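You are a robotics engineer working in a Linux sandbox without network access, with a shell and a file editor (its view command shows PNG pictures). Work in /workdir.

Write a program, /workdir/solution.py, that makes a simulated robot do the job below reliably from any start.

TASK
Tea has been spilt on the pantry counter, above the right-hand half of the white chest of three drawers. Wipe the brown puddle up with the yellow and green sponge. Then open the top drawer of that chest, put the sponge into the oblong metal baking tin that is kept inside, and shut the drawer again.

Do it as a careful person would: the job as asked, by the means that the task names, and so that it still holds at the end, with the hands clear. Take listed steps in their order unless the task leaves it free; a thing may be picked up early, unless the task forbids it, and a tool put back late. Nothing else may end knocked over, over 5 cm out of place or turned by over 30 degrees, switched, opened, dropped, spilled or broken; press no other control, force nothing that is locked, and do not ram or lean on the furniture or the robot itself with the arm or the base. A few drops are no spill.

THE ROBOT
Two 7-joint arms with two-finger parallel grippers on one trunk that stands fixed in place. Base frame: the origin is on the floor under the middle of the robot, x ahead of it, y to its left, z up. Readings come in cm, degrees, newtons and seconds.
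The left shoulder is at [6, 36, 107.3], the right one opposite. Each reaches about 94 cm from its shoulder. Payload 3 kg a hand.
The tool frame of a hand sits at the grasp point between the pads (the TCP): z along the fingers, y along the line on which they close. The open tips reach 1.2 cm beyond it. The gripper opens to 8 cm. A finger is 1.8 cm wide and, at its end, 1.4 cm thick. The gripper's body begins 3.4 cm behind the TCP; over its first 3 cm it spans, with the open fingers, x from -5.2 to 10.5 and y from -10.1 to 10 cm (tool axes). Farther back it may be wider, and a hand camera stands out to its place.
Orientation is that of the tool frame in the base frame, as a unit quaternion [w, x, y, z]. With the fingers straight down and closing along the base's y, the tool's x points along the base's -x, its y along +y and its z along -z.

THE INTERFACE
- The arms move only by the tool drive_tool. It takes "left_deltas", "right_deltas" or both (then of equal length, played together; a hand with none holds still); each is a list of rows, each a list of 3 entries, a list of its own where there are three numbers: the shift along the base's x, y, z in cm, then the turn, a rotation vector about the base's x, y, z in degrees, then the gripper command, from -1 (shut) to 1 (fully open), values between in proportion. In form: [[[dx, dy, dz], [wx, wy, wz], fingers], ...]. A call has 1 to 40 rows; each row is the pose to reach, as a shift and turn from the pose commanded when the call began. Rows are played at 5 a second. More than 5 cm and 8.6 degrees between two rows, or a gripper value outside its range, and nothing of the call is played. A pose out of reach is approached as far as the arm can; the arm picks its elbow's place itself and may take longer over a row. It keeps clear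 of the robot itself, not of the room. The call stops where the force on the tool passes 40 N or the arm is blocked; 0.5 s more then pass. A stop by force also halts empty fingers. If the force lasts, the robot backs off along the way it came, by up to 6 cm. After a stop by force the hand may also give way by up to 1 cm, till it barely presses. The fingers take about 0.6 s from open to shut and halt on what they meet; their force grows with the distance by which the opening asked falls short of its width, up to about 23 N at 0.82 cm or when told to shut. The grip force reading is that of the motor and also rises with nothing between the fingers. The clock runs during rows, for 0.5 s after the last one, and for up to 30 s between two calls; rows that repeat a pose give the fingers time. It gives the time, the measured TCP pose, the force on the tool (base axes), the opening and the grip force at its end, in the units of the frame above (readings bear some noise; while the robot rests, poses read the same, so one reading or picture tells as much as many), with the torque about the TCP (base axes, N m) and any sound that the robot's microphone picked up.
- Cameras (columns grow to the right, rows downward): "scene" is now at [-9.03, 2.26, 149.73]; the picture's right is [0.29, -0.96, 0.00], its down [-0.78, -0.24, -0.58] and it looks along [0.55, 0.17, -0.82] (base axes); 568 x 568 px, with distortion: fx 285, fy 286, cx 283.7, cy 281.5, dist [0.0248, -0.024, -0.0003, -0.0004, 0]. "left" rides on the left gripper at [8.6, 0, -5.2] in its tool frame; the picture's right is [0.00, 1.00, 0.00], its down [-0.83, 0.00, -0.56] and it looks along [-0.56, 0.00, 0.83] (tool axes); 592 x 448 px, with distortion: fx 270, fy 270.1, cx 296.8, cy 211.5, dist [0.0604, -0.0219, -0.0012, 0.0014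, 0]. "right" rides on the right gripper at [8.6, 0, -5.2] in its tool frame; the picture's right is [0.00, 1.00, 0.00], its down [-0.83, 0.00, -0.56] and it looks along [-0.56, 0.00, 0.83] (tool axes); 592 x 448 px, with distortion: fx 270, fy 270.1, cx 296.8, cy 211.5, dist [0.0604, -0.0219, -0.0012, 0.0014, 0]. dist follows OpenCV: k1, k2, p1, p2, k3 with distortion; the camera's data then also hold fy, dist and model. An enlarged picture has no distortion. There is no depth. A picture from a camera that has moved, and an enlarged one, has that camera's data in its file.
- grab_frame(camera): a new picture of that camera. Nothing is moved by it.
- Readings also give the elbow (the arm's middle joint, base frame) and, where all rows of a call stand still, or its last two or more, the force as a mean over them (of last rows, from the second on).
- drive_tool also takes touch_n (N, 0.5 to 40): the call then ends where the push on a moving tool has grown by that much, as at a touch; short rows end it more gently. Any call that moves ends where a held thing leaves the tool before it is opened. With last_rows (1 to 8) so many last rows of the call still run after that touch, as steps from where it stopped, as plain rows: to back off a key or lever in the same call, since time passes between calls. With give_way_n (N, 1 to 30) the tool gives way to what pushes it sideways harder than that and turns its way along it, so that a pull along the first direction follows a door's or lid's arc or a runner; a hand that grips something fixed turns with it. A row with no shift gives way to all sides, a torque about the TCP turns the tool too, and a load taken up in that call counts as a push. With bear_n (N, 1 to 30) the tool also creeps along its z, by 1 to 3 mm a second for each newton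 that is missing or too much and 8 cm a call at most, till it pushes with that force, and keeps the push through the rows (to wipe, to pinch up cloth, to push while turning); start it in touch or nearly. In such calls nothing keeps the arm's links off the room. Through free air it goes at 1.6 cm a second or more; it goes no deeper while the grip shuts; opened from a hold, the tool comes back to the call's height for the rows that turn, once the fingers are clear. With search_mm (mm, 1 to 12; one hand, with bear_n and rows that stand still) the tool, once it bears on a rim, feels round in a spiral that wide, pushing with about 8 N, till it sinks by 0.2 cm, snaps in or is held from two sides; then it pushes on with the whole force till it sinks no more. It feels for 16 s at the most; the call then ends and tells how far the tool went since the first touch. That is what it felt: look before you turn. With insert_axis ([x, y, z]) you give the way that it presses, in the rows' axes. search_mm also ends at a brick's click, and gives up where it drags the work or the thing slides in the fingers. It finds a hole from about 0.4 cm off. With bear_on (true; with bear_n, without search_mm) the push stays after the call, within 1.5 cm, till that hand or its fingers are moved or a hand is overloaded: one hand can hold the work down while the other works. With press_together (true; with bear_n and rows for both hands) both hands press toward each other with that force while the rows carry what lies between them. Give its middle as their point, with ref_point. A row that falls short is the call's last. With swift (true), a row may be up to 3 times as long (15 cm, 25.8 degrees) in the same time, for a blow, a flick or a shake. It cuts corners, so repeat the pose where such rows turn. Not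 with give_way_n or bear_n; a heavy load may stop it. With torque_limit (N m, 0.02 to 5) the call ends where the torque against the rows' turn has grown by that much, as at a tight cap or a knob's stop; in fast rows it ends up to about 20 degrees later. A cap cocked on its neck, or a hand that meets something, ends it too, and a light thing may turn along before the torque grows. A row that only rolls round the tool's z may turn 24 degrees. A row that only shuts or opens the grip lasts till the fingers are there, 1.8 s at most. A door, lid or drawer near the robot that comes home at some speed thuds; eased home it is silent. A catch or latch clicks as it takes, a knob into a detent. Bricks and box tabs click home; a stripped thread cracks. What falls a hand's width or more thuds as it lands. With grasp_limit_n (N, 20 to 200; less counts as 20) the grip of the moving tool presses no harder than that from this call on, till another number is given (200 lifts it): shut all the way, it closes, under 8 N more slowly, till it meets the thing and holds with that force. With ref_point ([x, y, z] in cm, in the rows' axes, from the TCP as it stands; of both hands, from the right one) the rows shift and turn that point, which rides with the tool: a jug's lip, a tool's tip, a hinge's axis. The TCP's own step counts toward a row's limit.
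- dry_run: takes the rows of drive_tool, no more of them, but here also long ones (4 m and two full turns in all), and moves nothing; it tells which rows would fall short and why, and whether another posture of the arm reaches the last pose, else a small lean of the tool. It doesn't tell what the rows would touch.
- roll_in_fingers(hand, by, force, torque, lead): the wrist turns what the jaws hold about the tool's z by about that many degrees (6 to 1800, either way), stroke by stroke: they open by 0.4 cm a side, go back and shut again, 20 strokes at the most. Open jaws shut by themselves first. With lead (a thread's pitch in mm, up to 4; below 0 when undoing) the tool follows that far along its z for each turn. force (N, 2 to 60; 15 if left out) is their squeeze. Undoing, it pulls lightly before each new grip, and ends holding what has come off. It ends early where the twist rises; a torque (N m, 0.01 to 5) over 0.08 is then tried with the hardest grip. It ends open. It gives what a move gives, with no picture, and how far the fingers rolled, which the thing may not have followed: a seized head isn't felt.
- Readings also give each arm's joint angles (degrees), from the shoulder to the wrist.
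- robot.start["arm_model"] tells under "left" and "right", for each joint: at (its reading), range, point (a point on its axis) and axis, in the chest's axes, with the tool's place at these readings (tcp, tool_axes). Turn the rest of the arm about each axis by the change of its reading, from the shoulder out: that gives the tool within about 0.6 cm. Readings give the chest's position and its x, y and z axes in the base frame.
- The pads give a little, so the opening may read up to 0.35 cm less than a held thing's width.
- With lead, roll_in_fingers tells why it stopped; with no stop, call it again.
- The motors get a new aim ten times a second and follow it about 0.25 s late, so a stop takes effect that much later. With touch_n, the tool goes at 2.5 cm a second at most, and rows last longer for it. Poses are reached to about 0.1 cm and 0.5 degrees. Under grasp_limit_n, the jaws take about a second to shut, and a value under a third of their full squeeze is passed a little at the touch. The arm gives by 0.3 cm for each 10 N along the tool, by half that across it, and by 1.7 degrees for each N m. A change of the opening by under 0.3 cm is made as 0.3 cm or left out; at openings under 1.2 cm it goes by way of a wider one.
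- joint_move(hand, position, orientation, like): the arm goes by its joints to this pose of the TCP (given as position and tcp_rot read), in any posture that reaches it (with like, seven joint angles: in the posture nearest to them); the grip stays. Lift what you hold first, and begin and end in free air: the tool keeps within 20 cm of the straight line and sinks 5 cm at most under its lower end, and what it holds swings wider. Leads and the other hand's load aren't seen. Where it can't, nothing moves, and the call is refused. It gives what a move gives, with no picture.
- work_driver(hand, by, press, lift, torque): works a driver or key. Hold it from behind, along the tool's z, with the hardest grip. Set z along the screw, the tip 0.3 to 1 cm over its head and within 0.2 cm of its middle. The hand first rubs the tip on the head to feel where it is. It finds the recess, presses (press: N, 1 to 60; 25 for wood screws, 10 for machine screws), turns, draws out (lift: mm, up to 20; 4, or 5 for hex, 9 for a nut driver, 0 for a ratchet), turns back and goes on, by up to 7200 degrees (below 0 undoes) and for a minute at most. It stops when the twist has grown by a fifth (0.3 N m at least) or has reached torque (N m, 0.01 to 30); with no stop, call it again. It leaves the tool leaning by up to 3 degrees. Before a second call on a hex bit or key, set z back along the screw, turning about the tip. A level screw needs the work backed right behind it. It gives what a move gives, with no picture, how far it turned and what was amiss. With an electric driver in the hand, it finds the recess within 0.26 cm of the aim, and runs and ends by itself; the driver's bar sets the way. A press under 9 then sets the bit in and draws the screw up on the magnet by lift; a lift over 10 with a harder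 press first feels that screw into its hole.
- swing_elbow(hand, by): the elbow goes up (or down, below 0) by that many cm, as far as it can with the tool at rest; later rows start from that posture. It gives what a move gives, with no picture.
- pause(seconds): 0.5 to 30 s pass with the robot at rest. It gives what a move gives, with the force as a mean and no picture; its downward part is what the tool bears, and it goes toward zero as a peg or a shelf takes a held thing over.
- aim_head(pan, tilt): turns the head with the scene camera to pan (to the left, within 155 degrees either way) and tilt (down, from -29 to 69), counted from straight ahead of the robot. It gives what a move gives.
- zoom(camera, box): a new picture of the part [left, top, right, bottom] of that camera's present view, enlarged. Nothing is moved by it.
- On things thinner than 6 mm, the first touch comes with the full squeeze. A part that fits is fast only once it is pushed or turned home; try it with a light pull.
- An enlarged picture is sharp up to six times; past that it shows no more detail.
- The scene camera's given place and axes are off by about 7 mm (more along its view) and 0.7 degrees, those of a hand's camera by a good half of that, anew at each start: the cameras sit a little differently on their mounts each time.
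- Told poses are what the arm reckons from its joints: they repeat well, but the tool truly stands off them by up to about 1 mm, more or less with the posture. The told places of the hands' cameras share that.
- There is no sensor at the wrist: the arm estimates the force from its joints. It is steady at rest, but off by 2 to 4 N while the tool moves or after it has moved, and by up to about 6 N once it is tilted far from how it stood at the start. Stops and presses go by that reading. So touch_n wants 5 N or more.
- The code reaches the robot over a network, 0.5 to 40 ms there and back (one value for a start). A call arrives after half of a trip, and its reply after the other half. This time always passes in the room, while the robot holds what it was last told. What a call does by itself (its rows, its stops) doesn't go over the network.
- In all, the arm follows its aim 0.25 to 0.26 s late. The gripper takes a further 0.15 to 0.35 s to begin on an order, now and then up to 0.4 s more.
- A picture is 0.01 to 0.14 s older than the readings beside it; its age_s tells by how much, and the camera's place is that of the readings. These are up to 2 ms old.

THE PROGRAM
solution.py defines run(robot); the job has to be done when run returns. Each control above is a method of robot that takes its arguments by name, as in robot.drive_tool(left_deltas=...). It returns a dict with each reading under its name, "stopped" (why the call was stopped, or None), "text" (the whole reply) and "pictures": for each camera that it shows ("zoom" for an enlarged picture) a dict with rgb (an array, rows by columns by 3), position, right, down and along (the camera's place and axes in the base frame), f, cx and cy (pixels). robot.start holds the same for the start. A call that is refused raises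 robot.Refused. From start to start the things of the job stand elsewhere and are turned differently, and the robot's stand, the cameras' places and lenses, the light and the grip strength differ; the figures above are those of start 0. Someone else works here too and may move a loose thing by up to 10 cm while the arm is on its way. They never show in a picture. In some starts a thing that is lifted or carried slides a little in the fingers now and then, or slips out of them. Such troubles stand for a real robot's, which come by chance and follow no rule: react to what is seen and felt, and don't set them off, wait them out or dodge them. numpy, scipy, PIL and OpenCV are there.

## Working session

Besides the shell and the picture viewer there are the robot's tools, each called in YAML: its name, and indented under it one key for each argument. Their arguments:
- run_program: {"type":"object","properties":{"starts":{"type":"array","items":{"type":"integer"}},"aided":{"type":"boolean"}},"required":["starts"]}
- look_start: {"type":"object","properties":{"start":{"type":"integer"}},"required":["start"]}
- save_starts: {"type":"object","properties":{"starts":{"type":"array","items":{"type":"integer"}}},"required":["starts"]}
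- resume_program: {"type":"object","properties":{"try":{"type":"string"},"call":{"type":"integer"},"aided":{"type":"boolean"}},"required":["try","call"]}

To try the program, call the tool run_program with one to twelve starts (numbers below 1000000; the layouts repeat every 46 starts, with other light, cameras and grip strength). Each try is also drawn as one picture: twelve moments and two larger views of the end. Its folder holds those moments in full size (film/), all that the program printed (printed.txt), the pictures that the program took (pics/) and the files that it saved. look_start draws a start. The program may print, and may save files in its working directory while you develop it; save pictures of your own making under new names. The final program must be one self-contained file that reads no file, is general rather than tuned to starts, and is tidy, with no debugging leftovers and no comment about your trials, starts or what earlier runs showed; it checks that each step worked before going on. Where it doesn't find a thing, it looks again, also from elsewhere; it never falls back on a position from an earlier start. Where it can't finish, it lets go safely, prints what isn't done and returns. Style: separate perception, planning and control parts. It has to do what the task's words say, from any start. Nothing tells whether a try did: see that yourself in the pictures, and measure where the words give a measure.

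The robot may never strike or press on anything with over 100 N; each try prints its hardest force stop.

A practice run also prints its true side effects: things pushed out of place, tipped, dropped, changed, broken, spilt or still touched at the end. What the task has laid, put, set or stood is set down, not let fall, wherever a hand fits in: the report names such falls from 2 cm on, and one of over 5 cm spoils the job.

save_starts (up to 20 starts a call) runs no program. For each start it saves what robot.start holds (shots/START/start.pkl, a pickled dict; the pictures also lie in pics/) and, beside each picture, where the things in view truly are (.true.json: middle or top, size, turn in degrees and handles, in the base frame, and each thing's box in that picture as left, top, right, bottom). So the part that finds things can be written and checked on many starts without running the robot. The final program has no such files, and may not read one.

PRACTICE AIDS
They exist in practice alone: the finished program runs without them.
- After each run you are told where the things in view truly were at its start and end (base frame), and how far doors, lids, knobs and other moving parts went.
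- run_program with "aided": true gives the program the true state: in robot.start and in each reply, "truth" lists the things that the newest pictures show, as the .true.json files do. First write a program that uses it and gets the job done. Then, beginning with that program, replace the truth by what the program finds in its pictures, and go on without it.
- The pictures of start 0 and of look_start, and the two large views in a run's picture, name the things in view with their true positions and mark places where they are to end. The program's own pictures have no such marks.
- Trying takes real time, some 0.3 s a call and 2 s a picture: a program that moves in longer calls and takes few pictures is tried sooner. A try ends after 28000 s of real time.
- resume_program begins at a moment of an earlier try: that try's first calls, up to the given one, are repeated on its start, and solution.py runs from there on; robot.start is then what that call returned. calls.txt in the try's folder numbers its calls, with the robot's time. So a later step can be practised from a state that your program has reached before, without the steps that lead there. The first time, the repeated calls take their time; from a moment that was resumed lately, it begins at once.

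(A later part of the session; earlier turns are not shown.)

```bash
cd /workdir && cat src/c_see.py src/d_model.py
```

```text
def coloured(view, hues, least_saturation):
    hue, saturation, value = cv2.split(cv2.cvtColor(cv2.GaussianBlur(view.rgb, (0, 0), 0.7), cv2.COLOR_RGB2HSV))
    return (hue > hues[0]) & (hue < hues[1]) & (saturation > least_saturation) & (value > 0.03)


def without_specks(mask, size):
    disc = cv2.getStructuringElement(cv2.MORPH_ELLIPSE, (size, size))
    return cv2.morphologyEx(mask.astype(np.uint8), cv2.MORPH_OPEN, disc)


def sponge_mask(view):
    """Patches of yellow and green that are vivid or have some of the scourer's dark green in them."""
    mask = without_specks(coloured(view, (41.5, 150), 0.3), 3)
    mask = cv2.morphologyEx(mask, cv2.MORPH_CLOSE, np.ones((3, 3), np.uint8))
    count, labels = cv2.connectedComponents(mask)
    size, green, vivid = (np.bincount(labels[part], minlength=count) for part in (
        labels > 0, coloured(view, (100, 150), 0.3), coloured(view, (43.5, 150), 0.5)))
    return ((size > 20) & ((green > 0.02 * size) | (vivid > 0.5 * size)))[labels]


def find_sponge(view, floor, n_range, l_range):
    """The sponge as it rests on a level surface, on whichever of its sides, or None.

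    Its footprint is where both its foot and its top fall within its outline in the picture.
    """
    step = 0.15
    mask = sponge_mask(view)
    ground = level_grid(n_range, l_range, floor, step)
    best, found = 1.3, None
    for size in SPONGE, SPONGE[[0, 2, 1]], SPONGE[[1, 2, 0]]:
        footprint = np.minimum(view.sample(mask, ground + [0, 0, 0.3]),
                               view.sample(mask, ground + [0, 0, size[2] - 0.15])) > 0.5
        for outline in cv2.findContours(without_specks(footprint, 5), cv2.RETR_EXTERNAL, cv2.CHAIN_APPROX_NONE)[0]:
            points = ground[outline[:, 0, 1], outline[:, 0, 0], :2].astype(np.float32)
            middle, sides, yaw = cv2.minAreaRect(points)
            yaw += 90 * (sides[1] > sides[0])
            filled = cv2.contourArea(points) / (sides[0] * sides[1] + 1e-9)
            misfit = np.abs(np.sort(sides)[::-1] - size[:2]).max() + 5 * max(0.88 - filled, 0)
            if misfit < best:
                best, found = misfit, Sponge(pose([*middle, floor + size[2] / 2], turn('z', yaw)), size)
    return found


def sponge_match(view, sponge):
    """How well the sponge in the picture covers the place given, from 0 to 1."""
    expected = view.outline(apply(sponge.pose, box_corners(np.zeros(3), sponge.size / 2)))
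    seen, free = sponge_mask(view), view.blind == 0
    return (expected & seen & free).sum() / max(((expected | seen) & free).sum(), 1)


def sponge_in_tin(view, tin):
    """Whether the sponge shows within the tin's rim and nowhere juts out over it."""
    plane = level_grid((-15, 15), (-10, 10), TIN[2], 0.2)
    area = 0.2 ** 2 * view.sample(sponge_mask(view), apply(tin, plane))
    within = (np.abs(plane[..., :2]) < TIN[:2] / 2 + 0.5).all(-1)
    return area[within].sum() > 12 and area[~within].sum() < 5


def find_tea(view):
    """Points (n, l) of the tea on the counter over the right-hand half of the chest."""
    step = 0.15
    ground = level_grid((COUNTER_EDGE + 0.5, 19), (-FRONT_HALF, 0), COUNTER_Z, step)
    brown = coloured(view, (25, 41.5), 0.3) & (view.grey > 0.2) & (view.blind == 0)
    brown &= cv2.dilate(sponge_mask(view).astype(np.uint8), np.ones((9, 9), np.uint8)) == 0
    wet = ground[without_specks(view.sample(brown, ground) > 0.5, 5) > 0, :2]
    return wet[np.linalg.norm(wet - np.median(wet, 0), axis=1) < 11] if len(wet) else wet


def drawer_opening(view):
    """How far the top drawer is out, from the light edge of its front before the dark inside."""
    openings = np.arange(-2, DRAWER_TRAVEL + 3, 0.1)
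    edge = grid(FRONT_BACK - openings, np.linspace(-31, 31, 63), [FRONT_TOP])[:, :, 0]
    light = np.minimum(*(view.sample(view.grey, edge - [d, 0, 0], outside=1) for d in (0.4, 1.3)))
    dark = view.sample(view.grey, edge + [0.35, 0, 0])
    seen = view.sees(edge)
    contrast = ((light - dark) * seen).sum(1) / np.maximum(seen.sum(1), 20)
    return openings[contrast.argmax()] if contrast.max() > 0.15 else None


def find_tin(view, opening):
    """Pose of the tin's foot, x along its length, or None: a grey oblong with a rim, on brown wood."""
    step, rim = 0.2, DRAWER_FLOOR + TIN[2]
    ground = level_grid((FRONT_BACK - opening - 2, 47 - opening), (-DRAWER_HALF - 4, 8), rim, step)
    eye = place_of(view.camera)

    def passing(z):
        return ground + (eye - ground) * (z - rim) / (eye[2] - rim)
    seen = (view.sees(ground) & (passing(80)[..., 0] < SLIT_N - 0.5) & (passing(84.6)[..., 0] < COUNTER_EDGE - 0.5)
            & (passing(FRONT_TOP)[..., 0] > FRONT_BACK - opening + 0.5)).astype(np.float32)
    rgb = view.sample(cv2.GaussianBlur(view.rgb, (0, 0), 0.8), ground)
    smooth = cv2.GaussianBlur(rgb, (0, 0), 1)
    red, _, blue = cv2.split(smooth)
    brown = np.clip((red - blue) / (red + blue + 0.03), 0, 0.4) / 0.4 - 0.5
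    colour = np.clip(np.ptp(smooth, axis=2) / (smooth.max(2) + smooth.min(2) + 0.03), 0, 0.4) / 0.4 - 0.5
    colour *= 1 - view.sample(sponge_mask(view), ground)
    light = np.log(rgb[..., 2] + 0.03)
    shine = np.clip(cv2.GaussianBlur(light, (0, 0), 0.7) - cv2.GaussianBlur(light, (0, 0), 2.5), -0.2, 0.2) / 0.2
    offsets = grid(*[np.arange(-70, 71) * step] * 2)

    def fit(yaw):
        corner = np.abs(offsets @ turn('z', yaw)[:2, :2]) - TIN[:2] / 2 + 1.2
        out = np.linalg.norm(np.maximum(corner, 0), axis=-1) + np.minimum(corner.max(-1), 0) - 1.2
        terms = ((brown, (out > 0.1) & (out < 1.2), 1), (colour, (out < -0.2) & (out > -1.2), -1),
                 (colour, out < -1.2, -0.7), (shine, np.abs(out + 0.1) < 0.15, 1))
        score = sum(cv2.filter2D(image * seen, -1, (weight * band / band.sum()).astype(np.float32),
                                 borderType=cv2.BORDER_CONSTANT) for image, band, weight in terms)
        return score.max(), yaw, ground.reshape(-1, 3)[score.argmax()]
    _, yaw, _ = max(map(fit, range(0, 180, 4)), key=lambda result: result[0])
    score, yaw, middle = max(map(fit, yaw + np.arange(-3, 3.1, 0.75)), key=lambda result: result[0])
    globals().get('DEBUG', []).append(score)
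    return pose([*middle[:2], DRAWER_FLOOR], turn('z', yaw)) if score > 0.55 else None


# ------------------------------------------------------------------------------------------------
# Planning: the robot's shape and the room to keep clear of
# ------------------------------------------------------------------------------------------------
Boxes = namedtuple('Boxes', 'frame middle half')
Leg = namedtuple('Leg', 'room width hold touching', defaults=(8.0, None, False))
Hold = namedtuple('Hold', 'pose size')

PLATFORM_FRONT = 16.0
FINGER_PARTS = 6
WRIST_RADIUS = 4.8
BULGE = 0.7


def boxes(spans, frame=np.eye(4)):
    spans = np.array(spans, float)
    return Boxes(frame, spans.mean(2), np.abs(spans[..., 1] - spans[..., 0]) / 2)


def box_corners(middle, half):
    return middle + grid(*[(-1, 1)] * 3).reshape(8, 3) * half


def hand_boxes(width):
    """Fingers, palm, camera and, last, the axis of the wrist, in the tool's frame."""
    fingers = [[(-1, 1), (side * (width / 2 + inner), side * (width / 2 + outer)), depth]
               for inner, outer, depth in ((0, 1.4, (-0.4, 1.2)), (0, 2.1, (-1.2, -0.4)),
                                           (0, 2.6, (-4, -1.2)))
               for side in (1, -1)]
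    return boxes(fingers + [[(-1.9, 1.9), (-10.2, 10.2), (-7, -3.6)],
                            [(-3, 3), (-10.2, 10.2), (-14.5, -7)],
                            [(-5.2, 0), (-2.2, 2.2), (-7.6, -3.9)],
                            [(0, 7), (-0.8, 0.8), (-10.5, -6.8)],
                            [(6.8, 10.6), (-1.7, 1.7), (-8.4, -4.2)],
                            [(0, 0), (0, 0), (-25, -15)]])


def pantry(base, opening=0.0, tin=None):
    """Everything that the arms keep out of, with the drawer drawn out by opening."""
    face, back = FRONT_FACE - opening, FRONT_BACK - opening
    wide, inside = (-FRONT_HALF, FRONT_HALF), (-DRAWER_HALF, DRAWER_HALF)
    furniture = [[(COUNTER_EDGE, 60), (-100, 50), (84.6, COUNTER_Z)],
                 [(FRONT_BACK, 60), (-100, 50), (80, COUNTER_Z)],
                 [(-1, 60), (-100, 50), (0, 52)],
                 [(FRONT_FACE, 60), (-100, 50), (0, 59)],
                 [(FRONT_BACK, 60), (35, 50), (0, 85)],
                 [(FRONT_BACK, 60), (-100, -35), (0, 85)],
                 [(-200, 60), (-100, -39), (0, COUNTER_Z)]]
    drawer = [[(face, back), wide, (59, FRONT_TOP)],
              [(face, 45), inside, (59, DRAWER_FLOOR)],
              [(face, 45), (-4, DRAWER_HALF), (59, 68.7)],
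              [(face, 45), (-11, -4), (59, 66.5)]]
    for side in 1, -1:
        drawer += [[(face, 45), (side * DRAWER_HALF, side * 35.2), (59, 78)],
                   [(-0.6 - opening, face), (side * 15.5, side * 25.1), (69.4, 71)]]
    walls = [[(45, 60), (-100, 50), (0, 250)],
             [(-4, 60), (47, 60), (0, 250)],
             [(-200, -75), (47, 60), (0, 250)],
             [(-200, 45), (-100, -62), (87, 250)]]
    clutter = [[(9, 33.2), (3.8, 39), (87, 93.3)],
               [(15, 22), (-15.4, -12.7), (92.5, 108.5)],
               [(19.8, 37), (-19, -9.5), (87, 112)],
               [(21.5, 35), (-22.7, -5.7), (87, 110)],
               [(21.5, 26), (-6, -2.5), (87, 92.5)],
               [(15, 45), (-65, -33), (87, 116)],
               [(-100, 20), (-100, -49), (87, 130)]]
    trunk = [[(-20, PLATFORM_FRONT), (-50, 50), (69, 74)],
             [(-10, 10), (-10, 10), (0, 70)],
             [(-17, -5), (-6, 6), (70, 160)],
             [(-9, 14), (27, 45), (70, 100)],
             [(-9, 14), (-45, -27), (70, 100)]]
    room = [boxes(trunk, base), boxes(furniture + drawer + walls + clutter)]
    if tin is not None:
        long, short, tall = TIN[0] / 2, TIN[1] / 2, (0, TIN[2])
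        room.append(boxes([span for side in (1, -1) for span in (
            [(side * (long - 0.6), side * long), (-short, short), tall],
            [(-long, long), (side * (short - TIN_WALL), side * short), tall])], tin))
    return room


def free_travel(base):
    """How far the drawer can come out before a corner of its front nears the robot's platform."""
    openings = np.arange(0, DRAWER_TRAVEL + 0.05, 0.1)
    front = grid(FRONT_FACE - openings, np.linspace(-FRONT_HALF, FRONT_HALF, 40), [0])[:, :, 0]
    x, y, _ = np.moveaxis(apply(np.linalg.inv(base), front), -1, 0)
    blocked = ((x < PLATFORM_FRONT + 0.4) & (np.abs(y) < 51)).any(1)
    return openings[~np.maximum.accumulate(blocked)].max(initial=0)


def box_gaps(poses, parts, room, near=8.0):
    """Distance, up to near, of each part that rides on the poses from the room (separating axes)."""
    flat = poses.reshape(-1, 4, 4)
    gaps = np.full((len(flat), len(parts.middle)), near, np.float32)
    for frame, middle, half in room:
        local = (np.linalg.inv(frame) @ flat).astype(np.float32)
        axes = np.swapaxes(axes_of(local), 1, 2)
        centres = parts.middle.astype(np.float32) @ axes + place_of(local)[:, None]
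        extents = parts.half.astype(np.float32) @ np.abs(axes)
        lowest, highest = (centres - extents).min((0, 1)), (centres + extents).max((0, 1))
        close = ((middle - half < highest + near) & (middle + half > lowest - near)).all(1)
        for box, size in zip(middle[close].astype(np.float32), half[close].astype(np.float32)):
            apart = np.abs(centres - box) - extents - size
            gap = np.maximum(np.maximum(apart[..., 0], apart[..., 1]), apart[..., 2])
            i, j = np.nonzero(gap < gaps)
            own, offset, reach = axes[i], centres[i, j] - box, parts.half[j]
            gap = np.maximum(gap[i, j], (np.abs(np.einsum('nij,nj->ni', own, offset)) - reach
                                         - np.abs(own) @ size).max(1))
            for a, b, c in (0, 1, 2), (1, 2, 0), (2, 0, 1):
                across = np.abs(own[:, :, a])
                edge = (np.abs(offset[:, c, None] * own[:, :, b] - offset[:, b, None] * own[:, :, c])
                        - size[b] * np.abs(own[:, :, c]) - size[c] * np.abs(own[:, :, b])
                        - reach[:, [1, 2, 0]] * across[:, [2, 0, 1]]
                        - reach[:, [2, 0, 1]] * across[:, [1, 2, 0]])
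                length = np.sqrt(np.maximum(1 - across ** 2, 0))
                gap = np.maximum(gap, np.where(length > 0.05, edge / (length + 1e-6), -99).max(1))
            gaps[i, j] = np.minimum(gaps[i, j], gap)
    return gaps.reshape(poses.shape[:-2] + (-1,))


def hand_gaps(poses, leg):
    """Clearance of each part of the hand and, last, of what it holds."""
    gaps = box_gaps(poses, hand_boxes(leg.width), leg.room)
    gaps[..., -1] -= WRIST_RADIUS
    load = np.full(gaps.shape[:-1] + (1,), np.inf)
    if leg.hold is not None:
        held = shifted(poses @ np.reshape(leg.hold.pose, (-1, 1, 4, 4)), [0, 0, 1.5 if leg.touching else -BULGE])
        load = box_gaps(held, Boxes(None, np.zeros((1, 3)), leg.hold.size[None] / 2), leg.room)
    elif leg.touching:
        gaps[..., :FINGER_PARTS] = np.inf
    return np.concatenate([gaps, load.reshape(gaps.shape[:-1] + (1,))], -1)


def point_gaps(points, group):
    local = apply(np.linalg.inv(group.frame), points).astype(np.float32)
    gaps = np.full(points.shape[:-1], np.inf, np.float32)
    for middle, half in zip(group.middle.astype(np.float32), group.half.astype(np.float32)):
        outside = np.maximum(np.abs(local - middle) - half, 0)
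        gaps = np.minimum(gaps, np.einsum('...i,...i', outside, outside))
    return np.sqrt(gaps)


class Arm:
    """Kinematics of one arm, and its shape as a set of spheres."""
    UPPER, LINKS = 4, 15

    def __init__(self, start, hand, base):
        model = start['arm_model'][hand]
        trunk = base @ pose(start['chest position'], np.transpose(start['chest axes']))
        self.hand = hand
        self.zero = np.array(model['at'])
        self.low, self.high = np.transpose(model['range'])
        self.points = apply(trunk, model['point'])
        self.axes = np.array(model['axis']) @ axes_of(trunk).T
        self.axes /= np.linalg.norm(self.axes, axis=1, keepdims=True)
        self.tool = trunk @ pose(model['tcp'], np.transpose(model['tool_axes']))
        self.skew = np.cross(np.eye(3), self.axes[:, None])
        _, shoulder, upper, elbow, wrist = self.points[:5]
        mirror = 1 if hand == 'right' else -1
        along, aside = mirror * self.axes[4:6]
        spheres = [(0, shoulder + k * self.axes[1], 6.5) for k in (-6, 6)]
        spheres += [(2, shoulder + k * (upper - shoulder), 6.5) for k in (0.4, 0.7)]
        spheres += [(3, elbow + k * self.axes[3], 6.5) for k in (-5, 5)]
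        spheres += [(4, wrist - back * along + out * aside, radius) for back, out, radius in (
            (31, 0, 6.5), (24, 0, 6.2), (18, 4.5, 5.5), (12, 7.5, 4.5), (6, 8, 4.5), (0, 7.5, 5.5))]
        spheres += [(5, wrist, 5.5)] + [(5, apply(self.tool, [0, 0, -h]), 5) for h in (25.3, 19.3)]
        spheres += [(6, apply(self.tool, centre), radius) for centre, radius in (
            ((0, -6.5, -9), 6.5), ((0, 6.5, -9), 6.5), ((8.6, 0, -6), 3), ((0, 0, -2), 5.5))]
        self.link, self.centres, self.radii = (np.array(column) for column in zip(*spheres))

    def chain(self, joints):
        angles = np.radians(joints - self.zero)[..., None, None]
        turns = np.eye(3) + np.sin(angles) * self.skew + (1 - np.cos(angles)) * (self.skew @ self.skew)
        rotation, shift = np.eye(3), np.zeros(3)
        rotations, shifts = [], []
        for j, point in enumerate(self.points):
            shift = shift + rotation @ point
            rotation = rotation @ turns[..., j, :, :]
            shift = shift - rotation @ point
            rotations.append(rotation)
            shifts.append(shift)
        return np.stack(rotations, -3), np.stack(shifts, -2)

    def forward(self, joints):
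        rotations, shifts = self.chain(joints)
        return pose(shifts[..., 6, :], rotations[..., 6, :, :]) @ self.tool

    def spheres(self, joints):
        rotations, shifts = self.chain(joints)
        return (np.einsum('...kij,kj->...ki', rotations[..., self.link, :, :], self.centres)
                + shifts[..., self.link, :])

    def inverse(self, targets, joints, rounds):
        """Postures near the given ones that reach the targets, and by how much each misses."""
        joints, miss = joints.copy(), np.zeros(len(joints))
        todo = np.arange(len(joints))
        for _ in range(rounds):
            rotations, shifts = self.chain(joints[todo])
            now = pose(shifts[:, 6], rotations[:, 6]) @ self.tool
            shift, spin = difference(now, targets[todo])
            error = np.hstack([shift, 20 * np.radians(spin)])
            miss[todo] = np.abs(error).max(1)
            off = miss[todo] > 0.1
            todo = todo[off]
            if not len(todo):
                break
            axes = np.einsum('nkij,kj->nki', rotations[off], self.axes)
            points = np.einsum('nkij,kj->nki', rotations[off], self.points) + shifts[off]
            motion = np.concatenate([np.cross(axes, place_of(now[off])[:, None] - points), 20 * axes], 2)
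            damped = np.swapaxes(motion, 1, 2) @ motion + 2 * np.eye(6)
            step = np.degrees(motion @ np.linalg.solve(damped, error[off, :, None]))[..., 0]
            step *= np.minimum(1, 25 / (np.abs(step).max(1, keepdims=True) + 1e-9))
            joints[todo] = np.clip(joints[todo] + step, self.low, self.high)
        return joints, miss

    def track(self, poses, seeds):
        """Postures along paths of poses, beginning near the seeds, and the worst miss of each path."""
        steps = [self.inverse(poses[:, 0], seeds, 40)]
        for k in range(1, poses.shape[1]):
            steps.append(self.inverse(poses[:, k], steps[-1][0], 6))
        postures, misses = zip(*steps)
        return np.stack(postures, 1), np.max(misses, 0)

    def stretch(self, poses):
        """Least distance from shoulder to wrist that each pose takes."""
        x, y, z = np.moveaxis(np.einsum('...ji,...j->...i', axes_of(poses),
                                        self.points[1] - place_of(poses)), -1, 0)
        return np.hypot(np.hypot(x, y) - 8.8, z + 21)

    def gaps(self, joints, room, others):
        """Least clearance of the links from the room, the trunk, the other arm and each other."""
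        centres = self.spheres(joints)
        trunk, *things = room
        links = slice(self.UPPER, self.LINKS)
        gaps = [point_gaps(centres[..., 2:self.LINKS, :], group) - self.radii[2:self.LINKS]
                for group in things]
        gaps.append(point_gaps(centres[..., links, :], trunk) - self.radii[links])
        for own, far, radii in ((slice(10, None), centres[..., None, :self.UPPER, :], self.radii[:self.UPPER]),
                                (slice(self.UPPER, None), others, self.radii)):
            apart = np.linalg.norm(centres[..., own, None, :] - far, axis=-1) - radii
            gaps.append(apart.min(-1) - self.radii[own])
        return np.concatenate(gaps, -1).min(-1)
```

```bash
cd /workdir && cat src/e_search.py src/f_motions.py
```

```text
# ------------------------------------------------------------------------------------------------
# Planning: search for hand paths and arm postures
# ------------------------------------------------------------------------------------------------
# A motion is a family of hand paths: ranges of its parameters, and a function that turns arrays of
# them into the paths' corners, the legs between the corners and a list of demerits. The best path
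# has the least sum of squared demerits; it is feasible if none of them passes LIMIT.
Motion = namedtuple('Motion', 'ranges build')
Plan = namedtuple('Plan', 'hand corners legs joints cost route', defaults=[None])

LIMIT = 8.0


def shortfall(value, wanted, least):
    """A demerit that is 0 from wanted on and rises, steeply at the end, to LIMIT at least."""
    lack = np.maximum(wanted - value, 0) / (wanted - least)
    return 2 * lack + (LIMIT - 2) * np.maximum(lack - 0.8, 0) / 0.2


def descend(rate, values, low, high, rounds):
    """Damped Gauss-Newton steps on many sets of values at once; returns them, the best first.

    rate gives the demerits of sets of values, and the values again with their postures made exact.
    """
    count, size = values.shape
    probe, span = 0.015, high - low
    dampings = np.array([3, 20, 100, 600, 4000, 1e12])[:, None, None, None] * np.eye(size)
    for _ in range(rounds):
        inward = np.where(values + probe * span > high, -probe, probe)
        probes = values[:, None] + np.eye(size + 1, size, -1) * (inward * span)[:, None]
        demerits = rate(probes.reshape(-1, size))[0].reshape(count, size + 1, -1)
        slopes = (demerits[:, 1:] - demerits[:, :1]) / inward[..., None]
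        downhill = -slopes @ demerits[:, 0, :, None]
        free = ~np.where(downhill[..., 0] > 0, values >= high, values <= low)[..., None]
        slopes, downhill = slopes * free, downhill * free
        steps = np.linalg.solve(slopes @ np.swapaxes(slopes, 1, 2) + dampings, downhill[None])[..., 0]
        demerits, trials = rate(np.clip(values + steps * span, low, high).reshape(-1, size))
        cost = (demerits ** 2).sum(1)
        best = cost.reshape(-1, count).argmin(0) * count + np.arange(count)
        values = trials[best[np.argsort(cost[best])]]
    return values


class Planner:
    """Finds the best path of a motion that an arm can follow with room to spare."""

    def __init__(self, arms):
        self.arms = arms
        self.random = np.random.default_rng(0)

    @staticmethod
    def trace(motion, values):
        corners, legs, demerits = motion.build(**dict(zip(motion.ranges, values.T)))
        return np.stack(np.broadcast_arrays(*corners), 1), legs, demerits

    def rate(self, arm, motion, values, now=None, others=None):
        """Demerits of each path. With now, its values end in a posture near which the arm begins."""
        corners, legs, demerits = self.trace(motion, values)
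        poses, ends = interpolate(corners, 2.5, 10)
        spans = [slice(first, last + 1) for first, last in zip(ends, ends[1:])]
        demerits.append(shortfall(-arm.stretch(poses).max(1), -65, -71.3))
        for span, leg in zip(spans, legs):
            gaps = hand_gaps(poses[:, span], leg).min(1).T
            demerits += [shortfall(gaps[:FINGER_PARTS].min(0), 0.8, -0.1), shortfall(gaps[-1], 1.2, -0.2),
                         *shortfall(gaps[FINGER_PARTS:-1], 1.8, 0.1)]
        if now is not None:
            track, miss = arm.track(poses, values[:, -7:])
            values = np.hstack([values[:, :-7], track[:, 0]])
            slack = np.minimum(track - arm.low, arm.high - track).min(1)
            demerits += [shortfall(arm.gaps(track[:, span], leg.room, others).min(1), 4, 0.3)
                         for span, leg in zip(spans, legs)]
            demerits += [*shortfall(slack.T, 22, 4), *(track[:, 0] - now).T / 150,
                         shortfall(-miss, -0.15, -0.4).clip(0, 10 * LIMIT),
                         shortfall(-np.abs(np.diff(track, axis=1)).max((1, 2)), -12, -30)]
        return np.stack(np.broadcast_arrays(*demerits), 1), values

    def plan_for(self, hand, motion, now, others, stay=False):
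        """The best plan for one hand, or None; with stay, it starts from the present posture."""
        arm = self.arms[hand]
        rate_hand = partial(self.rate, arm, motion)
        rate_arm = partial(rate_hand, now=now, others=others)

        def best(rate, values, count):
            demerits, values = rate(values)
            return values[np.argsort((demerits.clip(-LIMIT, 2 * LIMIT) ** 2).sum(1))[:count]]
        low, high = np.transpose(list(motion.ranges.values())).astype(float)
        values = best(rate_hand, self.random.uniform(low, high, (60 * len(low), len(low))), 32)
        values = descend(rate_hand, values, low, high, len(low) // 4)
        seeds = 0.7 * self.random.uniform(arm.low, arm.high, (10 * len(values), 7)) + 0.3 * now
        seeds[::1 if stay else 10] = now
        values = best(rate_arm, np.hstack([np.repeat(values, 10, 0), seeds])[::10 if stay else 1], 8)
        low, high = np.r_[low, now if stay else arm.low], np.r_[high, now if stay else arm.high]
        for count in 8, 3:
            values = descend(rate_arm, values[:count], low, high, 4)
        demerits, values = rate_arm(values[:1])
        corners, legs, _ = self.trace(motion, values)
        feasible = np.abs(demerits).max() <= LIMIT
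        return Plan(hand, corners[0], legs, values[0, -7:], (demerits ** 2).sum()) if feasible else None

    def route(self, hand, start, goal, leg, others):
        """Postures that lead through free air from start to goal, or None."""
        arm = self.arms[hand]

        def clearance(joints):
            return np.minimum(arm.gaps(joints, leg.room, others), hand_gaps(arm.forward(joints), leg).min(-1))

        at_start, at_goal = clearance(np.array([start, goal]))

        def free(a, b):
            line = np.linspace(a, b, 40, axis=-2)
            wanted = np.minimum(at_start - 0.3 + np.abs(line - start).max(-1) / 15,
                                at_goal - 0.3 + np.abs(line - goal).max(-1) / 15)
            return (clearance(line) > np.minimum(wanted, 2.5)).all(-1)

        if free(start, goal):
            return [goal]
        for spread in 15, 30, 50:
            vias = np.linspace(start, goal, 1200) + self.random.normal(0, spread, (1200, 7))
            vias = np.clip(vias, arm.low + 5, arm.high - 5)
            vias = vias[clearance(vias) > 3]
            detour = np.linalg.norm(vias - start, axis=1) + np.linalg.norm(vias - goal, axis=1)
            vias = vias[np.argsort(detour)[:400]]
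            first, last = free(start, vias), free(vias, goal)
            if (first & last).any():
                return [vias[first & last][0], goal]
            if first.any() and last.any():
                pairs = np.array(list(product(vias[first][:20], vias[last][:20])))
                pairs = pairs[free(pairs[:, 0], pairs[:, 1])]
                if len(pairs):
                    return [*pairs[np.abs(pairs[:, 0] - pairs[:, 1]).sum(1).argmin()], goal]
        return None


# ------------------------------------------------------------------------------------------------
# Planning: the motions of the job
# ------------------------------------------------------------------------------------------------
CAMERA_PLACE, CAMERA_TILT = np.array([8.6, 0, -5.2]), 34.0
GRIP_WIDTH, RELEASE_WIDTH, HANDLE_WIDTH = 3.0, 7.0, 2.2
DRAG_DENT = 1.0
FREE_PLACE = np.array([8.0, -6.5])
UP = np.array([0, 0, 1.0])

# How the sponge may be gripped: the hand's lean along it and cant across it, how far from its
# middle, and by how much the fingers open wider than it is.
Grip = namedtuple('Grip', 'lean cant along spare')
WIPING_GRIP = Grip((-10, 32), 10, 1.3, 1.8)
STOWING_GRIP = Grip((-30, 60), 10, 3.2, 1.8)
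FETCHING_GRIP = Grip((-30, 50), 20, 3.0, 1.4)


def vectors(x, y, z):
    return np.stack(np.broadcast_arrays(x, y, z), -1).astype(float)


def lifted(poses, height):
    return shifted(poses, np.multiply.outer(height, UP))


def backed(poses, distance):
    return poses @ pose([0, 0, -distance])


def tip_reach(axes, width=0.0):
    """How far the fingertips stand out beyond the TCP toward the chest."""
    return np.abs(axes[..., 0, :]) @ [0.9, width / 2 + 1.2, 1.2]


def rest_motion(room, base, hand):
    """Draw the hand back beside the robot, out of the way and out of the head's sight."""
    def build(x, y, z):
        rest = base @ pose(vectors(x, y if hand == 'left' else -y, z), tool_axes())
        return [rest, rest], [Leg(room)], [(x - 33) / 10, (y - 45) / 10, (z - 118) / 10]
    return Motion(dict(x=(28, 48), y=(25, 55), z=(110, 128)), build)


def look_motion(room, eye, target):
    """Bring a hand's camera near eye, facing target."""
    def build(n, l, z, swing):
        place = eye + vectors(n, l, z)
        sight = target - place
        tilt = np.degrees(np.arctan2(np.hypot(sight[:, 0], sight[:, 1]), -sight[:, 2]))
        axes = tool_axes(np.degrees(np.arctan2(sight[:, 1], sight[:, 0])) + swing, tilt - CAMERA_TILT)
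        look = pose(place - axes @ CAMERA_PLACE, axes)
        return [look, look], [Leg(room)], [n / 3, l / 6, z / 3, swing / 20]
    return Motion(dict(n=(-4, 4), l=(-10, 10), z=(-3, 6), swing=(-25, 25)), build)


def after_pick(room, sponge, onward, grip):
    """Hover over the sponge, take it across its width, lift it and go on with the onward motion."""
    def build(end, lean, cant, along, depth, rise, **rest):
        facing = sponge.pose @ pose([0, 0, 0], turn('z', 180.0 * (end > 0)))
        spot = vectors(along, 0, sponge.size[2] / 2 - depth)
        grasp = facing @ pose(spot, tool_axes(0, lean, cant))
        hold = Hold(np.linalg.inv(pose(spot, tool_axes(0, lean))), sponge.size)
        corners, legs, demerits = onward.build(lifted(grasp, rise), hold, **rest)
        approach = Leg(room, sponge.size[1] + grip.spare)
        hover = lifted(facing @ pose(spot, tool_axes(0, np.minimum(lean, 15), cant)), 7)
        return ([hover, grasp] + corners, [approach, Leg(room, GRIP_WIDTH, hold, True)] + legs,
                demerits + [cant / 4, along / grip.along, 3 * (depth - 0.9), (rise - 3) / 5])
    reach = min(grip.along, sponge.size[0] / 2 - 1.0)
    ranges = dict(end=(-1, 1), lean=grip.lean, cant=(-grip.cant, grip.cant), along=(-reach, reach),
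                  depth=(0.5, 1.2), rise=(2, 8))
    return Motion(ranges | onward.ranges, build)


def in_hand(start, hold, onward):
    """The onward motion for a sponge that is already held."""
    return Motion(onward.ranges, lambda **values: onward.build(start, hold, **values))


def over_counter(start, hold, goal, via_n, via_l):
    """Corners that carry the held sponge level from start to above goal, turning on the last leg."""
    middle = place_of(start @ hold.pose)
    via = shifted(start, vectors(via_n - middle[..., 0], via_l - middle[..., 1], 0))
    return [start, via, lifted(goal, 2.0)]


def set_down_motion(room):
    """Lay the sponge at the front of the counter, end-on, where either hand can take it."""
    def build(start, hold, via_n, via_l, n, l, yaw):
        rest = pose(vectors(n, l, COUNTER_Z + hold.size[2] / 2), turn('z', yaw)) @ np.linalg.inv(hold.pose)
        corners = over_counter(start, hold, rest, via_n, via_l) + [rest, lifted(rest, 7)]
        legs = [Leg(room, GRIP_WIDTH, hold)] * 2 + [Leg(room, GRIP_WIDTH, hold, True), Leg(room)]
        return corners, legs, [n - FREE_PLACE[0], (l - FREE_PLACE[1]) / 2, yaw / 10, (via_n - n) / 8, (via_l - l) / 15]
    return Motion(dict(via_n=(5, 12), via_l=(-20, -3), n=(7, 10), l=(-9, -3), yaw=(-25, 25)), build)


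def drag_motion(room, sponge):
    """Press the fingertips into the sponge's top and slide it to the free front of the counter."""
    def build(heading, pitch, roll, u):
        top = apply(sponge.pose, vectors(u, 0, sponge.size[2] / 2))
        pressed = pose(top, tool_axes(heading, pitch, roll)) @ pose([0, 0, DRAG_DENT - 1.2])
        dragged = shifted(pressed, [*(FREE_PLACE - sponge.pose[:2, 3]), 0])
        corners = [lifted(pressed, 5), pressed, dragged, lifted(dragged, 5)]
        return corners, [Leg(room, 1.0)] * 3, [u, pitch / 15, roll / 5]
    return Motion(dict(heading=(-100, 100), pitch=(-10, 35), roll=(-15, 15), u=(-2.5, 2.5)), build)


def wipe_motion(room, tea):
    """Rub the sponge to and fro, sideways, over the points of the tea."""
    def build(start, hold, via_n, via_l, heading, tip, bank):
        axes = turn('z', heading)
        local = np.einsum('pj,njk->npk', tea, axes[:, :2, :2])
        (near, right), (far, left) = local.min(1).T, local.max(1).T
        inset = hold.size[0] / 2 - 1.2
        far = np.maximum(far - inset, (near + far) / 2 - 1)
        near = np.minimum(near + inset, far)
        grip = pose([0, 0, 0], axes @ turn('y', tip) @ turn('x', bank)) @ np.linalg.inv(hold.pose)
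        strokes = [shifted(grip, (axes @ vectors(u, v, COUNTER_Z + hold.size[2] / 2)[..., None])[..., 0])
                   for u, v in ((near, left + 2), (near, right), (far, right), (far, left + 2), (near, left + 2))]
        corners = over_counter(start, hold, strokes[0], via_n, via_l) + strokes + [lifted(strokes[-1], 2.5)]
        legs = [Leg(room, GRIP_WIDTH, hold)] * 2 + [Leg(room, GRIP_WIDTH, hold, True)] * (len(strokes) + 1)
        return corners, legs, [tip / 2, bank / 2, (via_n - 8) / 6, (via_l + 8) / 20]
    return Motion(dict(via_n=(5, 12), via_l=(-20, -3), heading=(-60, 60), tip=(-4, 4), bank=(-5, 5)), build)


def stow_motion(room, tin):
    """Take the sponge down into the open drawer, lay it into the tin and come back the same way.

    Where the hand does not fit in deep enough, it holds one end and sets the other end down.
    """
    def build(start, hold, u, v, quarter, skew, droop, bank, drop, climb, back, aside):
        nose = -droop * np.linalg.inv(hold.pose)[..., 0, 3]
        flat = turn('z', 90 * np.round(quarter) + skew)
        axes = flat @ turn('y', nose) @ turn('x', bank)
        extent = np.abs(axes) @ hold.size / 2
        middle = vectors(u, v, TIN_FLOOR + extent[:, 2] + drop)
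        foot = -np.sign(axes[:, 2]) * hold.size / 2
        settled = middle + np.einsum('nij,nj->ni', axes - flat, foot)
        final = tin @ pose(middle, axes) @ np.linalg.inv(hold.pose)
        closing = final[:, :3, 1]
        clear = shifted(final, 3 * (UP - closing[:, 2:] * closing))
        over = lifted(final, climb)
        low = shifted(over, vectors(-back, aside, 0))
        high = lifted(low, COUNTER_Z + 1.8 - tin[2, 3] - drop - climb)
        fall = extent[:, 2] + drop - hold.size[2] / 2
        inside = TIN / 2 - TIN_WALL
        play, settled_play = inside - extent - np.abs(middle), inside - np.abs(flat) @ hold.size / 2 - np.abs(settled)
        demerits = [*shortfall(play.T[:2], 1.4, 0.35), *shortfall(settled_play.T[:2], 1.2, 0.2),
                    LIMIT * np.maximum(fall - 0.8, 0) / 3.5, drop, back / 6, aside / 6, bank / 20]
        carry, empty = Leg(room, GRIP_WIDTH, hold), Leg(room, RELEASE_WIDTH)
        return ([start, high, low, over, final, clear, over, low, high],
                [carry] * 3 + [carry._replace(touching=True)] + [empty] * 4, demerits)
    return Motion(dict(u=(-8, 8), v=(-2, 2), quarter=(-0.49, 3.49), skew=(-25, 25), droop=(0, 19),
                       bank=(-35, 35), drop=(0, 2), climb=(5, 10), back=(0, 12), aside=(-2, 9)), build)


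def handle_motion(rooms, opening, wanted):
    """Take a handle from the front, with the fingers over and under its bar, and pull."""
    def build(side, wrist, dip, yaw, travel):
        axes = turn('y', dip) @ turn('z', yaw) @ tool_axes(0, 90) @ turn('z', np.where(wrist > 0, 90, -90))
        bar = vectors(-opening, np.where(side > 0, HANDLE_L, -HANDLE_L), HANDLE_Z)
        beyond = (FRONT_FACE - tip_reach(axes, HANDLE_WIDTH)) / axes[:, 0, 2]
        grasp = pose(bar + beyond[:, None] * axes[:, :, 2], axes)
        pulled = shifted(grasp, vectors(-travel, 0, 0))
        legs = [Leg(rooms(opening), HANDLE_WIDTH, touching=True)] * 2 + [Leg(rooms(opening), HANDLE_WIDTH)]
        demerits = [yaw / 15, (dip - 12) / 10, 4 * np.tanh((wanted - opening - travel) / 4)]
        return [backed(grasp, 6), grasp, pulled, backed(pulled, 4)], legs, demerits
    most = wanted - opening
    return Motion(dict(side=(-1, 1), wrist=(-1, 1), dip=(0, 28), yaw=(-35, 35), travel=(min(most, 9), most)), build)


def hook_motion(rooms, opening, wanted):
    """Reach over the front of the half-open drawer with shut fingers and draw it out."""
    def build(l, heading, pitch):
        hooked = pose(vectors(FRONT_BACK - opening + 2.6, l, FRONT_TOP - 1.2), tool_axes(heading, pitch))
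        pulled = shifted(hooked, [opening - wanted - 1.4, 0, 0])
        clear = shifted(pulled, [1.5, 0, 0])
        legs = [Leg(rooms(opening), 0, touching=True), Leg(rooms(0)[:1], 0)] + [Leg(rooms(wanted), 0, touching=True)] * 2
        return [lifted(hooked, 5), hooked, pulled, clear, lifted(clear, 6)], legs, [heading / 20, pitch / 12]
    return Motion(dict(l=(-22, 22), heading=(-30, 30), pitch=(-5, 25)), build)


def shut_motion(rooms, opening):
    """Push the drawer's front home with shut fingers, leaning them to pass under the counter."""
    def build(l, z, heading, first, last):
        def touching(pitch, gap):
            axes = tool_axes(heading, pitch)
            return pose(vectors(FRONT_FACE - gap - tip_reach(axes), l, z), axes)
        midway = min(opening, 12.0)
        begin, home = touching(first, opening), touching(last, 0)
        ready = shifted(begin, [-2.5, 0, 0])
        corners = [lifted(ready, 4), ready, begin, touching(last, midway), home, shifted(home, [-6, 0, 3])]
        legs = [Leg(rooms(gap), 0, touching=i > 0) for i, gap in enumerate((opening, opening, midway, 0, 0))]
        return corners, legs, [heading / 30, (last - first) / 25, l / 25, (z - 76) / 2]
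    return Motion(dict(l=(-30, 30), z=(74, 77), heading=(-45, 45), first=(0, 70), last=(40, 75)), build)
```

```bash
cd /workdir && cat src/g_control.py src/z_dev.py sub.py lv.py
```

```text
# ------------------------------------------------------------------------------------------------
# Control
# ------------------------------------------------------------------------------------------------
HANDS = ('left', 'right')


class Setback(Exception):
    """A move did not go as planned; the step may be tried again."""


class Rig:
    """The robot's moves, readings and pictures, in the chest's frame."""

    def __init__(self, robot):
        self.robot = robot
        self.state = robot.start
        self.head_frame = np.eye(4)
        self.set_base(np.eye(4))
        self.width = {hand: 8.0 for hand in HANDS}
        self.mount = {hand: mount_error(View(robot.start['pictures'][hand], self.reading(hand)))
                      for hand in HANDS}

    def set_base(self, base):
        self.base = base
        self.arms = {hand: Arm(self.robot.start, hand, base) for hand in HANDS}

    def reading(self, hand):
        """The tool's pose in the robot's base frame."""
        rotation = Rotation.from_quat(np.roll(self.state[f'{hand}_tcp_rot'], -1))
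        return pose(self.state[f'{hand}_position'], rotation.as_matrix())

    def tool(self, hand):
        return self.base @ self.reading(hand)

    def joints(self, hand):
        return np.array(self.state[f'{hand}_joint angles'])

    def force(self, hand):
        return axes_of(self.base) @ self.state[f'{hand}_ft_force']

    def finger_gap(self, hand):
        return self.state[f'{hand}_gripper_width']

    def gripping(self, hand):
        return self.state[f'{hand}_gripper_force'] > 2.5 and self.finger_gap(hand) > 0.5

    def hand_view(self, hand):
        picture = self.robot.grab_frame(camera=hand)['pictures'][hand]
        true_place = picture['position'] + axes_of(self.reading(hand)) @ self.mount[hand]
        view = View(dict(picture, position=true_place), np.linalg.inv(self.base))
        parts = hand_boxes(self.finger_gap(hand))
        view.hide(apply(self.tool(hand), box_corners(middle, half + 0.1))
                  for middle, half in zip(parts.middle[:FINGER_PARTS], parts.half))
        return view

    def head_view(self, picture=None, in_base=False):
        """The head's picture, in the chest's frame as the head saw it, which cancels its mount's error."""
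        picture = picture or self.robot.grab_frame(camera='scene')['pictures']['scene']
        view = View(picture)
        directions = grid(*[(-1, 0, 1)] * 3).reshape(-1, 3)
        ball = directions / np.maximum(np.linalg.norm(directions, axis=1, keepdims=True), 1)
        for hand, arm in self.arms.items():
            centres = apply(np.linalg.inv(self.base), arm.spheres(self.joints(hand)))
            view.hide(centre + radius * ball for centre, radius in zip(centres, arm.radii)
                      if apply(np.linalg.inv(view.camera), centre)[2] > radius)
        if not in_base:
            view.camera = np.linalg.inv(self.head_frame) @ view.camera
        return view

    def aim_head(self, pan, tilt):
        self.state = self.robot.aim_head(pan=float(pan), tilt=float(tilt))

    def play(self, hand, poses, **options):
        """Send poses as rows of one call; returns why it stopped short, or None."""
        shifts, spins = difference(self.reading(hand), np.linalg.inv(self.base) @ poses)
        fingers = self.width[hand] / 4 - 1
        rows = [[shift.tolist(), spin.tolist(), fingers] for shift, spin in zip(shifts, spins)]
        self.state = self.robot.drive_tool(**{f'{hand}_deltas': rows}, **options)
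        stopped = self.state['stopped']
        distances = np.linalg.norm(place_of(poses) - place_of(self.tool(hand)), axis=1)
        if stopped and 'held thing' in stopped and self.gripping(hand):
            return self.play(hand, poses[distances.argmin():], **options)
        return stopped or ('the arm fell short' if distances[-1] > 1.8 else None)

    def drive(self, hand, corners, step=2.5, **options):
        """Go along straight legs through the corners; returns why it stopped short, or None."""
        poses, ends = interpolate(np.array([self.tool(hand), *corners]), step, 2 * step + 1)
        poses = poses[sorted([*range(1, len(poses)), *ends[1:-1]])]
        for first in range(0, len(poses), 40):
            stopped = self.play(hand, poses[first:first + 40], **options)
            if stopped:
                return stopped
        return None

    def move(self, hand, corners, step=2.5, **options):
        """Like drive, for a move that is to meet nothing."""
        stopped = self.drive(hand, corners, step, **options)
        if stopped:
            raise Setback(f'the {hand} hand was held up: {stopped}')

    def set_fingers(self, hand, width, **options):
        self.width[hand] = float(width)
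        self.play(hand, np.array([self.tool(hand)] * 5), **options)

    def follow(self, hand, postures):
        """Go through the postures by the joints, in stretches short enough to stay on the line."""
        for goal in postures:
            start = self.joints(hand)
            count = int(np.ceil(np.abs(goal - start).max() / 40))
            for joints in np.linspace(start, goal, count + 1)[1:]:
                target = np.linalg.inv(self.base) @ self.arms[hand].forward(joints)
                orientation = np.roll(Rotation.from_matrix(axes_of(target)).as_quat(), 1)
                try:
                    self.state = self.robot.joint_move(hand=hand, position=place_of(target).tolist(),
                                                       orientation=orientation.tolist(), like=joints.tolist())
                except self.robot.Refused as refusal:
                    raise Setback(f'the {hand} arm cannot go that way: {refusal}')
                if self.state['stopped'] or np.abs(self.joints(hand) - joints).max() > 15:
                    raise Setback(f'the {hand} arm left its route')


import pickle, time, sys, traceback
LOG=[]; TRUTH={}; BASE=[np.eye(4)]
_print=print; _TR=[]
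def print(*a,**k):
    _TR.append(' '.join(map(str,a)))
    if str(a[0]).startswith(('Setback','Not','Done')): _print(*a)
def _d(T):
    R=T[:3,:3]; x=-R[:,0]
    return '(%.1f %.1f %.1f|%.2f %.2f %.2f|%.0f)'%(*T[:3,3],*R[:,2],np.degrees(np.arctan2(x[1],x[0])))
def _p(T): return None if T is None else '(%.2f %.2f %.2f yaw %.1f)'%(*T[:3,3],np.degrees(np.arctan2(T[1,0],T[0,0])))
class Proxy:
    def __init__(s,r): s._r=r; s.start=r.start; s.Refused=r.Refused; s.n=0; s.note(r.start)
    def note(s,r):
        for t in r.get('truth',[]):
            o=TRUTH.get(t['name']); TRUTH[t['name']]=t
            if o and t['name'] in('sponge','loaf pan') and np.linalg.norm(np.subtract(o['centre'],t['centre']))>0.5: print('  TRUTH',t['name'],'#%d'%s.n,apply(BASE[0],t['centre']).round(1))
    def __getattr__(s,k):
        f=getattr(s._r,k)
        def g(**a):
            s.n+=1; r=f(**a); s.note(r); return r
        return g
def _wrap(owner,name,after):
    f=getattr(owner,name) if owner else globals()[name]
    def g(*a,**k):
        t=time.time()
        try: r=f(*a,**k)
        except Exception as e:
            if name=='play': after(a,k,repr(e),0)
            raise
        after(a,k,r,time.time()-t); return r
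    setattr(owner,name,g) if owner else globals().__setitem__(name,g)
def _play(a,k,r,t):
    s,h=a[:2]; S=s.state
    print('  #%d %.0fs %s %s w%.1f/%.1f F%s q%s %s %s'%(s.robot.n,S['time_s'],h[0],_d(s.tool(h)),S[h+'_gripper_width'],S[h+'_gripper_force'],(axes_of(s.base)@S[h+'_ft_force']).round(0).astype(int).tolist(),s.joints(h).round().astype(int).tolist(),k or '',(r or '')[:70]))
_wrap(Rig,'play',_play)
def _view(a,k,r,t):
    s=a[0]; LOG.append(dict(picture=r.picture,camera=r.camera,blind=np.packbits(r.blind),base=s.base,truth=dict(TRUTH),n=s.robot.n,hand=a[1] if len(a)>1 and isinstance(a[1],str) else None,tools={h:s.tool(h) for h in HANDS},caller=sys._getframe(2).f_code.co_name))
    print('  view',len(LOG)-1,'#%d'%s.robot.n,LOG[-1]['hand'],LOG[-1]['caller'])
_wrap(Rig,'hand_view',_view); _wrap(Rig,'head_view',_view)
_wrap(Rig,'follow',lambda a,k,r,t:print('  #%d follow'%a[0].robot.n,a[1],[q.round().astype(int).tolist() for q in a[2]]))
_wrap(Planner,'plan_for',lambda a,k,r,t:print('plan',a[1],sys._getframe(3).f_code.co_name,*(['%.1f in %.0fs'%(r.cost,t)]+[_d(c) for c in r.corners[:9]] if r else [None])))
_wrap(Job,'settle_frame',lambda a,k,r,t:(BASE.__setitem__(0,a[1]),print('base',_p(a[1]))))
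_wrap(None,'find_sponge',lambda a,k,r,t:print('  sponge',r and (_p(r.pose),r.size)))
_wrap(None,'find_tin',lambda a,k,r,t:print('  tin',_p(r)))
_wrap(None,'find_tea',lambda a,k,r,t:print('  tea %.1f cm2'%(len(r)*.0225),(r.min(0).round(1),r.max(0).round(1)) if len(r) else ''))
_wrap(None,'sponge_match',lambda a,k,r,t:print('  match',np.round(r,2)))
_wrap(None,'sponge_in_tin',lambda a,k,r,t:print('  in tin',r))
_wrap(None,'drawer_opening',lambda a,k,r,t:print('  opening',r))
_run=run
def run(robot):
    try: globals().get('experiment',_run)(Proxy(robot))
    except Exception: _print(traceback.format_exc()[-600:]); _TR.append(traceback.format_exc())
    finally: pickle.dump(LOG,open('log.pkl','wb')); open('trace.txt','w').write('\n'.join(_TR)+'\n')
def sub(p,pairs):
    s=open(p).read()
    for a,b in pairs:
        if isinstance(a,tuple): a=s[s.index(a[0]):(s.index(a[1],s.index(a[0])) if a[1] else None)]
        assert a in s,a
        s=s.replace(a,b)
    open(p,'w').write(s)
from core import *
import pickle,sys,glob
def rundir(r): return sorted(glob.glob(f'runs/{int(r):03d}_*'))[0] if '_' not in r else 'runs/'+r
def views(r):
    L=pickle.load(open(rundir(r)+'/log.pkl','rb')); out=[]
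    for e in L:
        v=View(e['picture']); v.camera=e['camera']; v.blind=np.unpackbits(e['blind'])[:v.grey.size].reshape(v.grey.shape); v.e=e; out.append(v)
    return out
def montage(ims,cols=3,out='v/a.png'):
    H=max(i.shape[0] for i in ims); W=max(i.shape[1] for i in ims)
    ims=[cv2.copyMakeBorder(i,0,H-i.shape[0],0,W-i.shape[1],0) for i in ims]
    while len(ims)%cols: ims.append(ims[0]*0)
    cv2.imwrite(out,np.vstack([np.hstack(ims[i:i+cols]) for i in range(0,len(ims),cols)]))
if __name__=='__main__':
    V=views(sys.argv[1]); ims=[]
    for i in [int(x) for x in sys.argv[2:]] or range(len(V)):
        im=(255*(V[i].picture['rgb'][:,:,::-1]/255.)**.8).astype(np.uint8).copy(); im=cv2.resize(im,None,fx=448/im.shape[0],fy=448/im.shape[0],interpolation=cv2.INTER_AREA); cv2.putText(im,str(i),(5,25),0,0.9,(0,0,255),2); ims.append(im)
    montage(ims)
```

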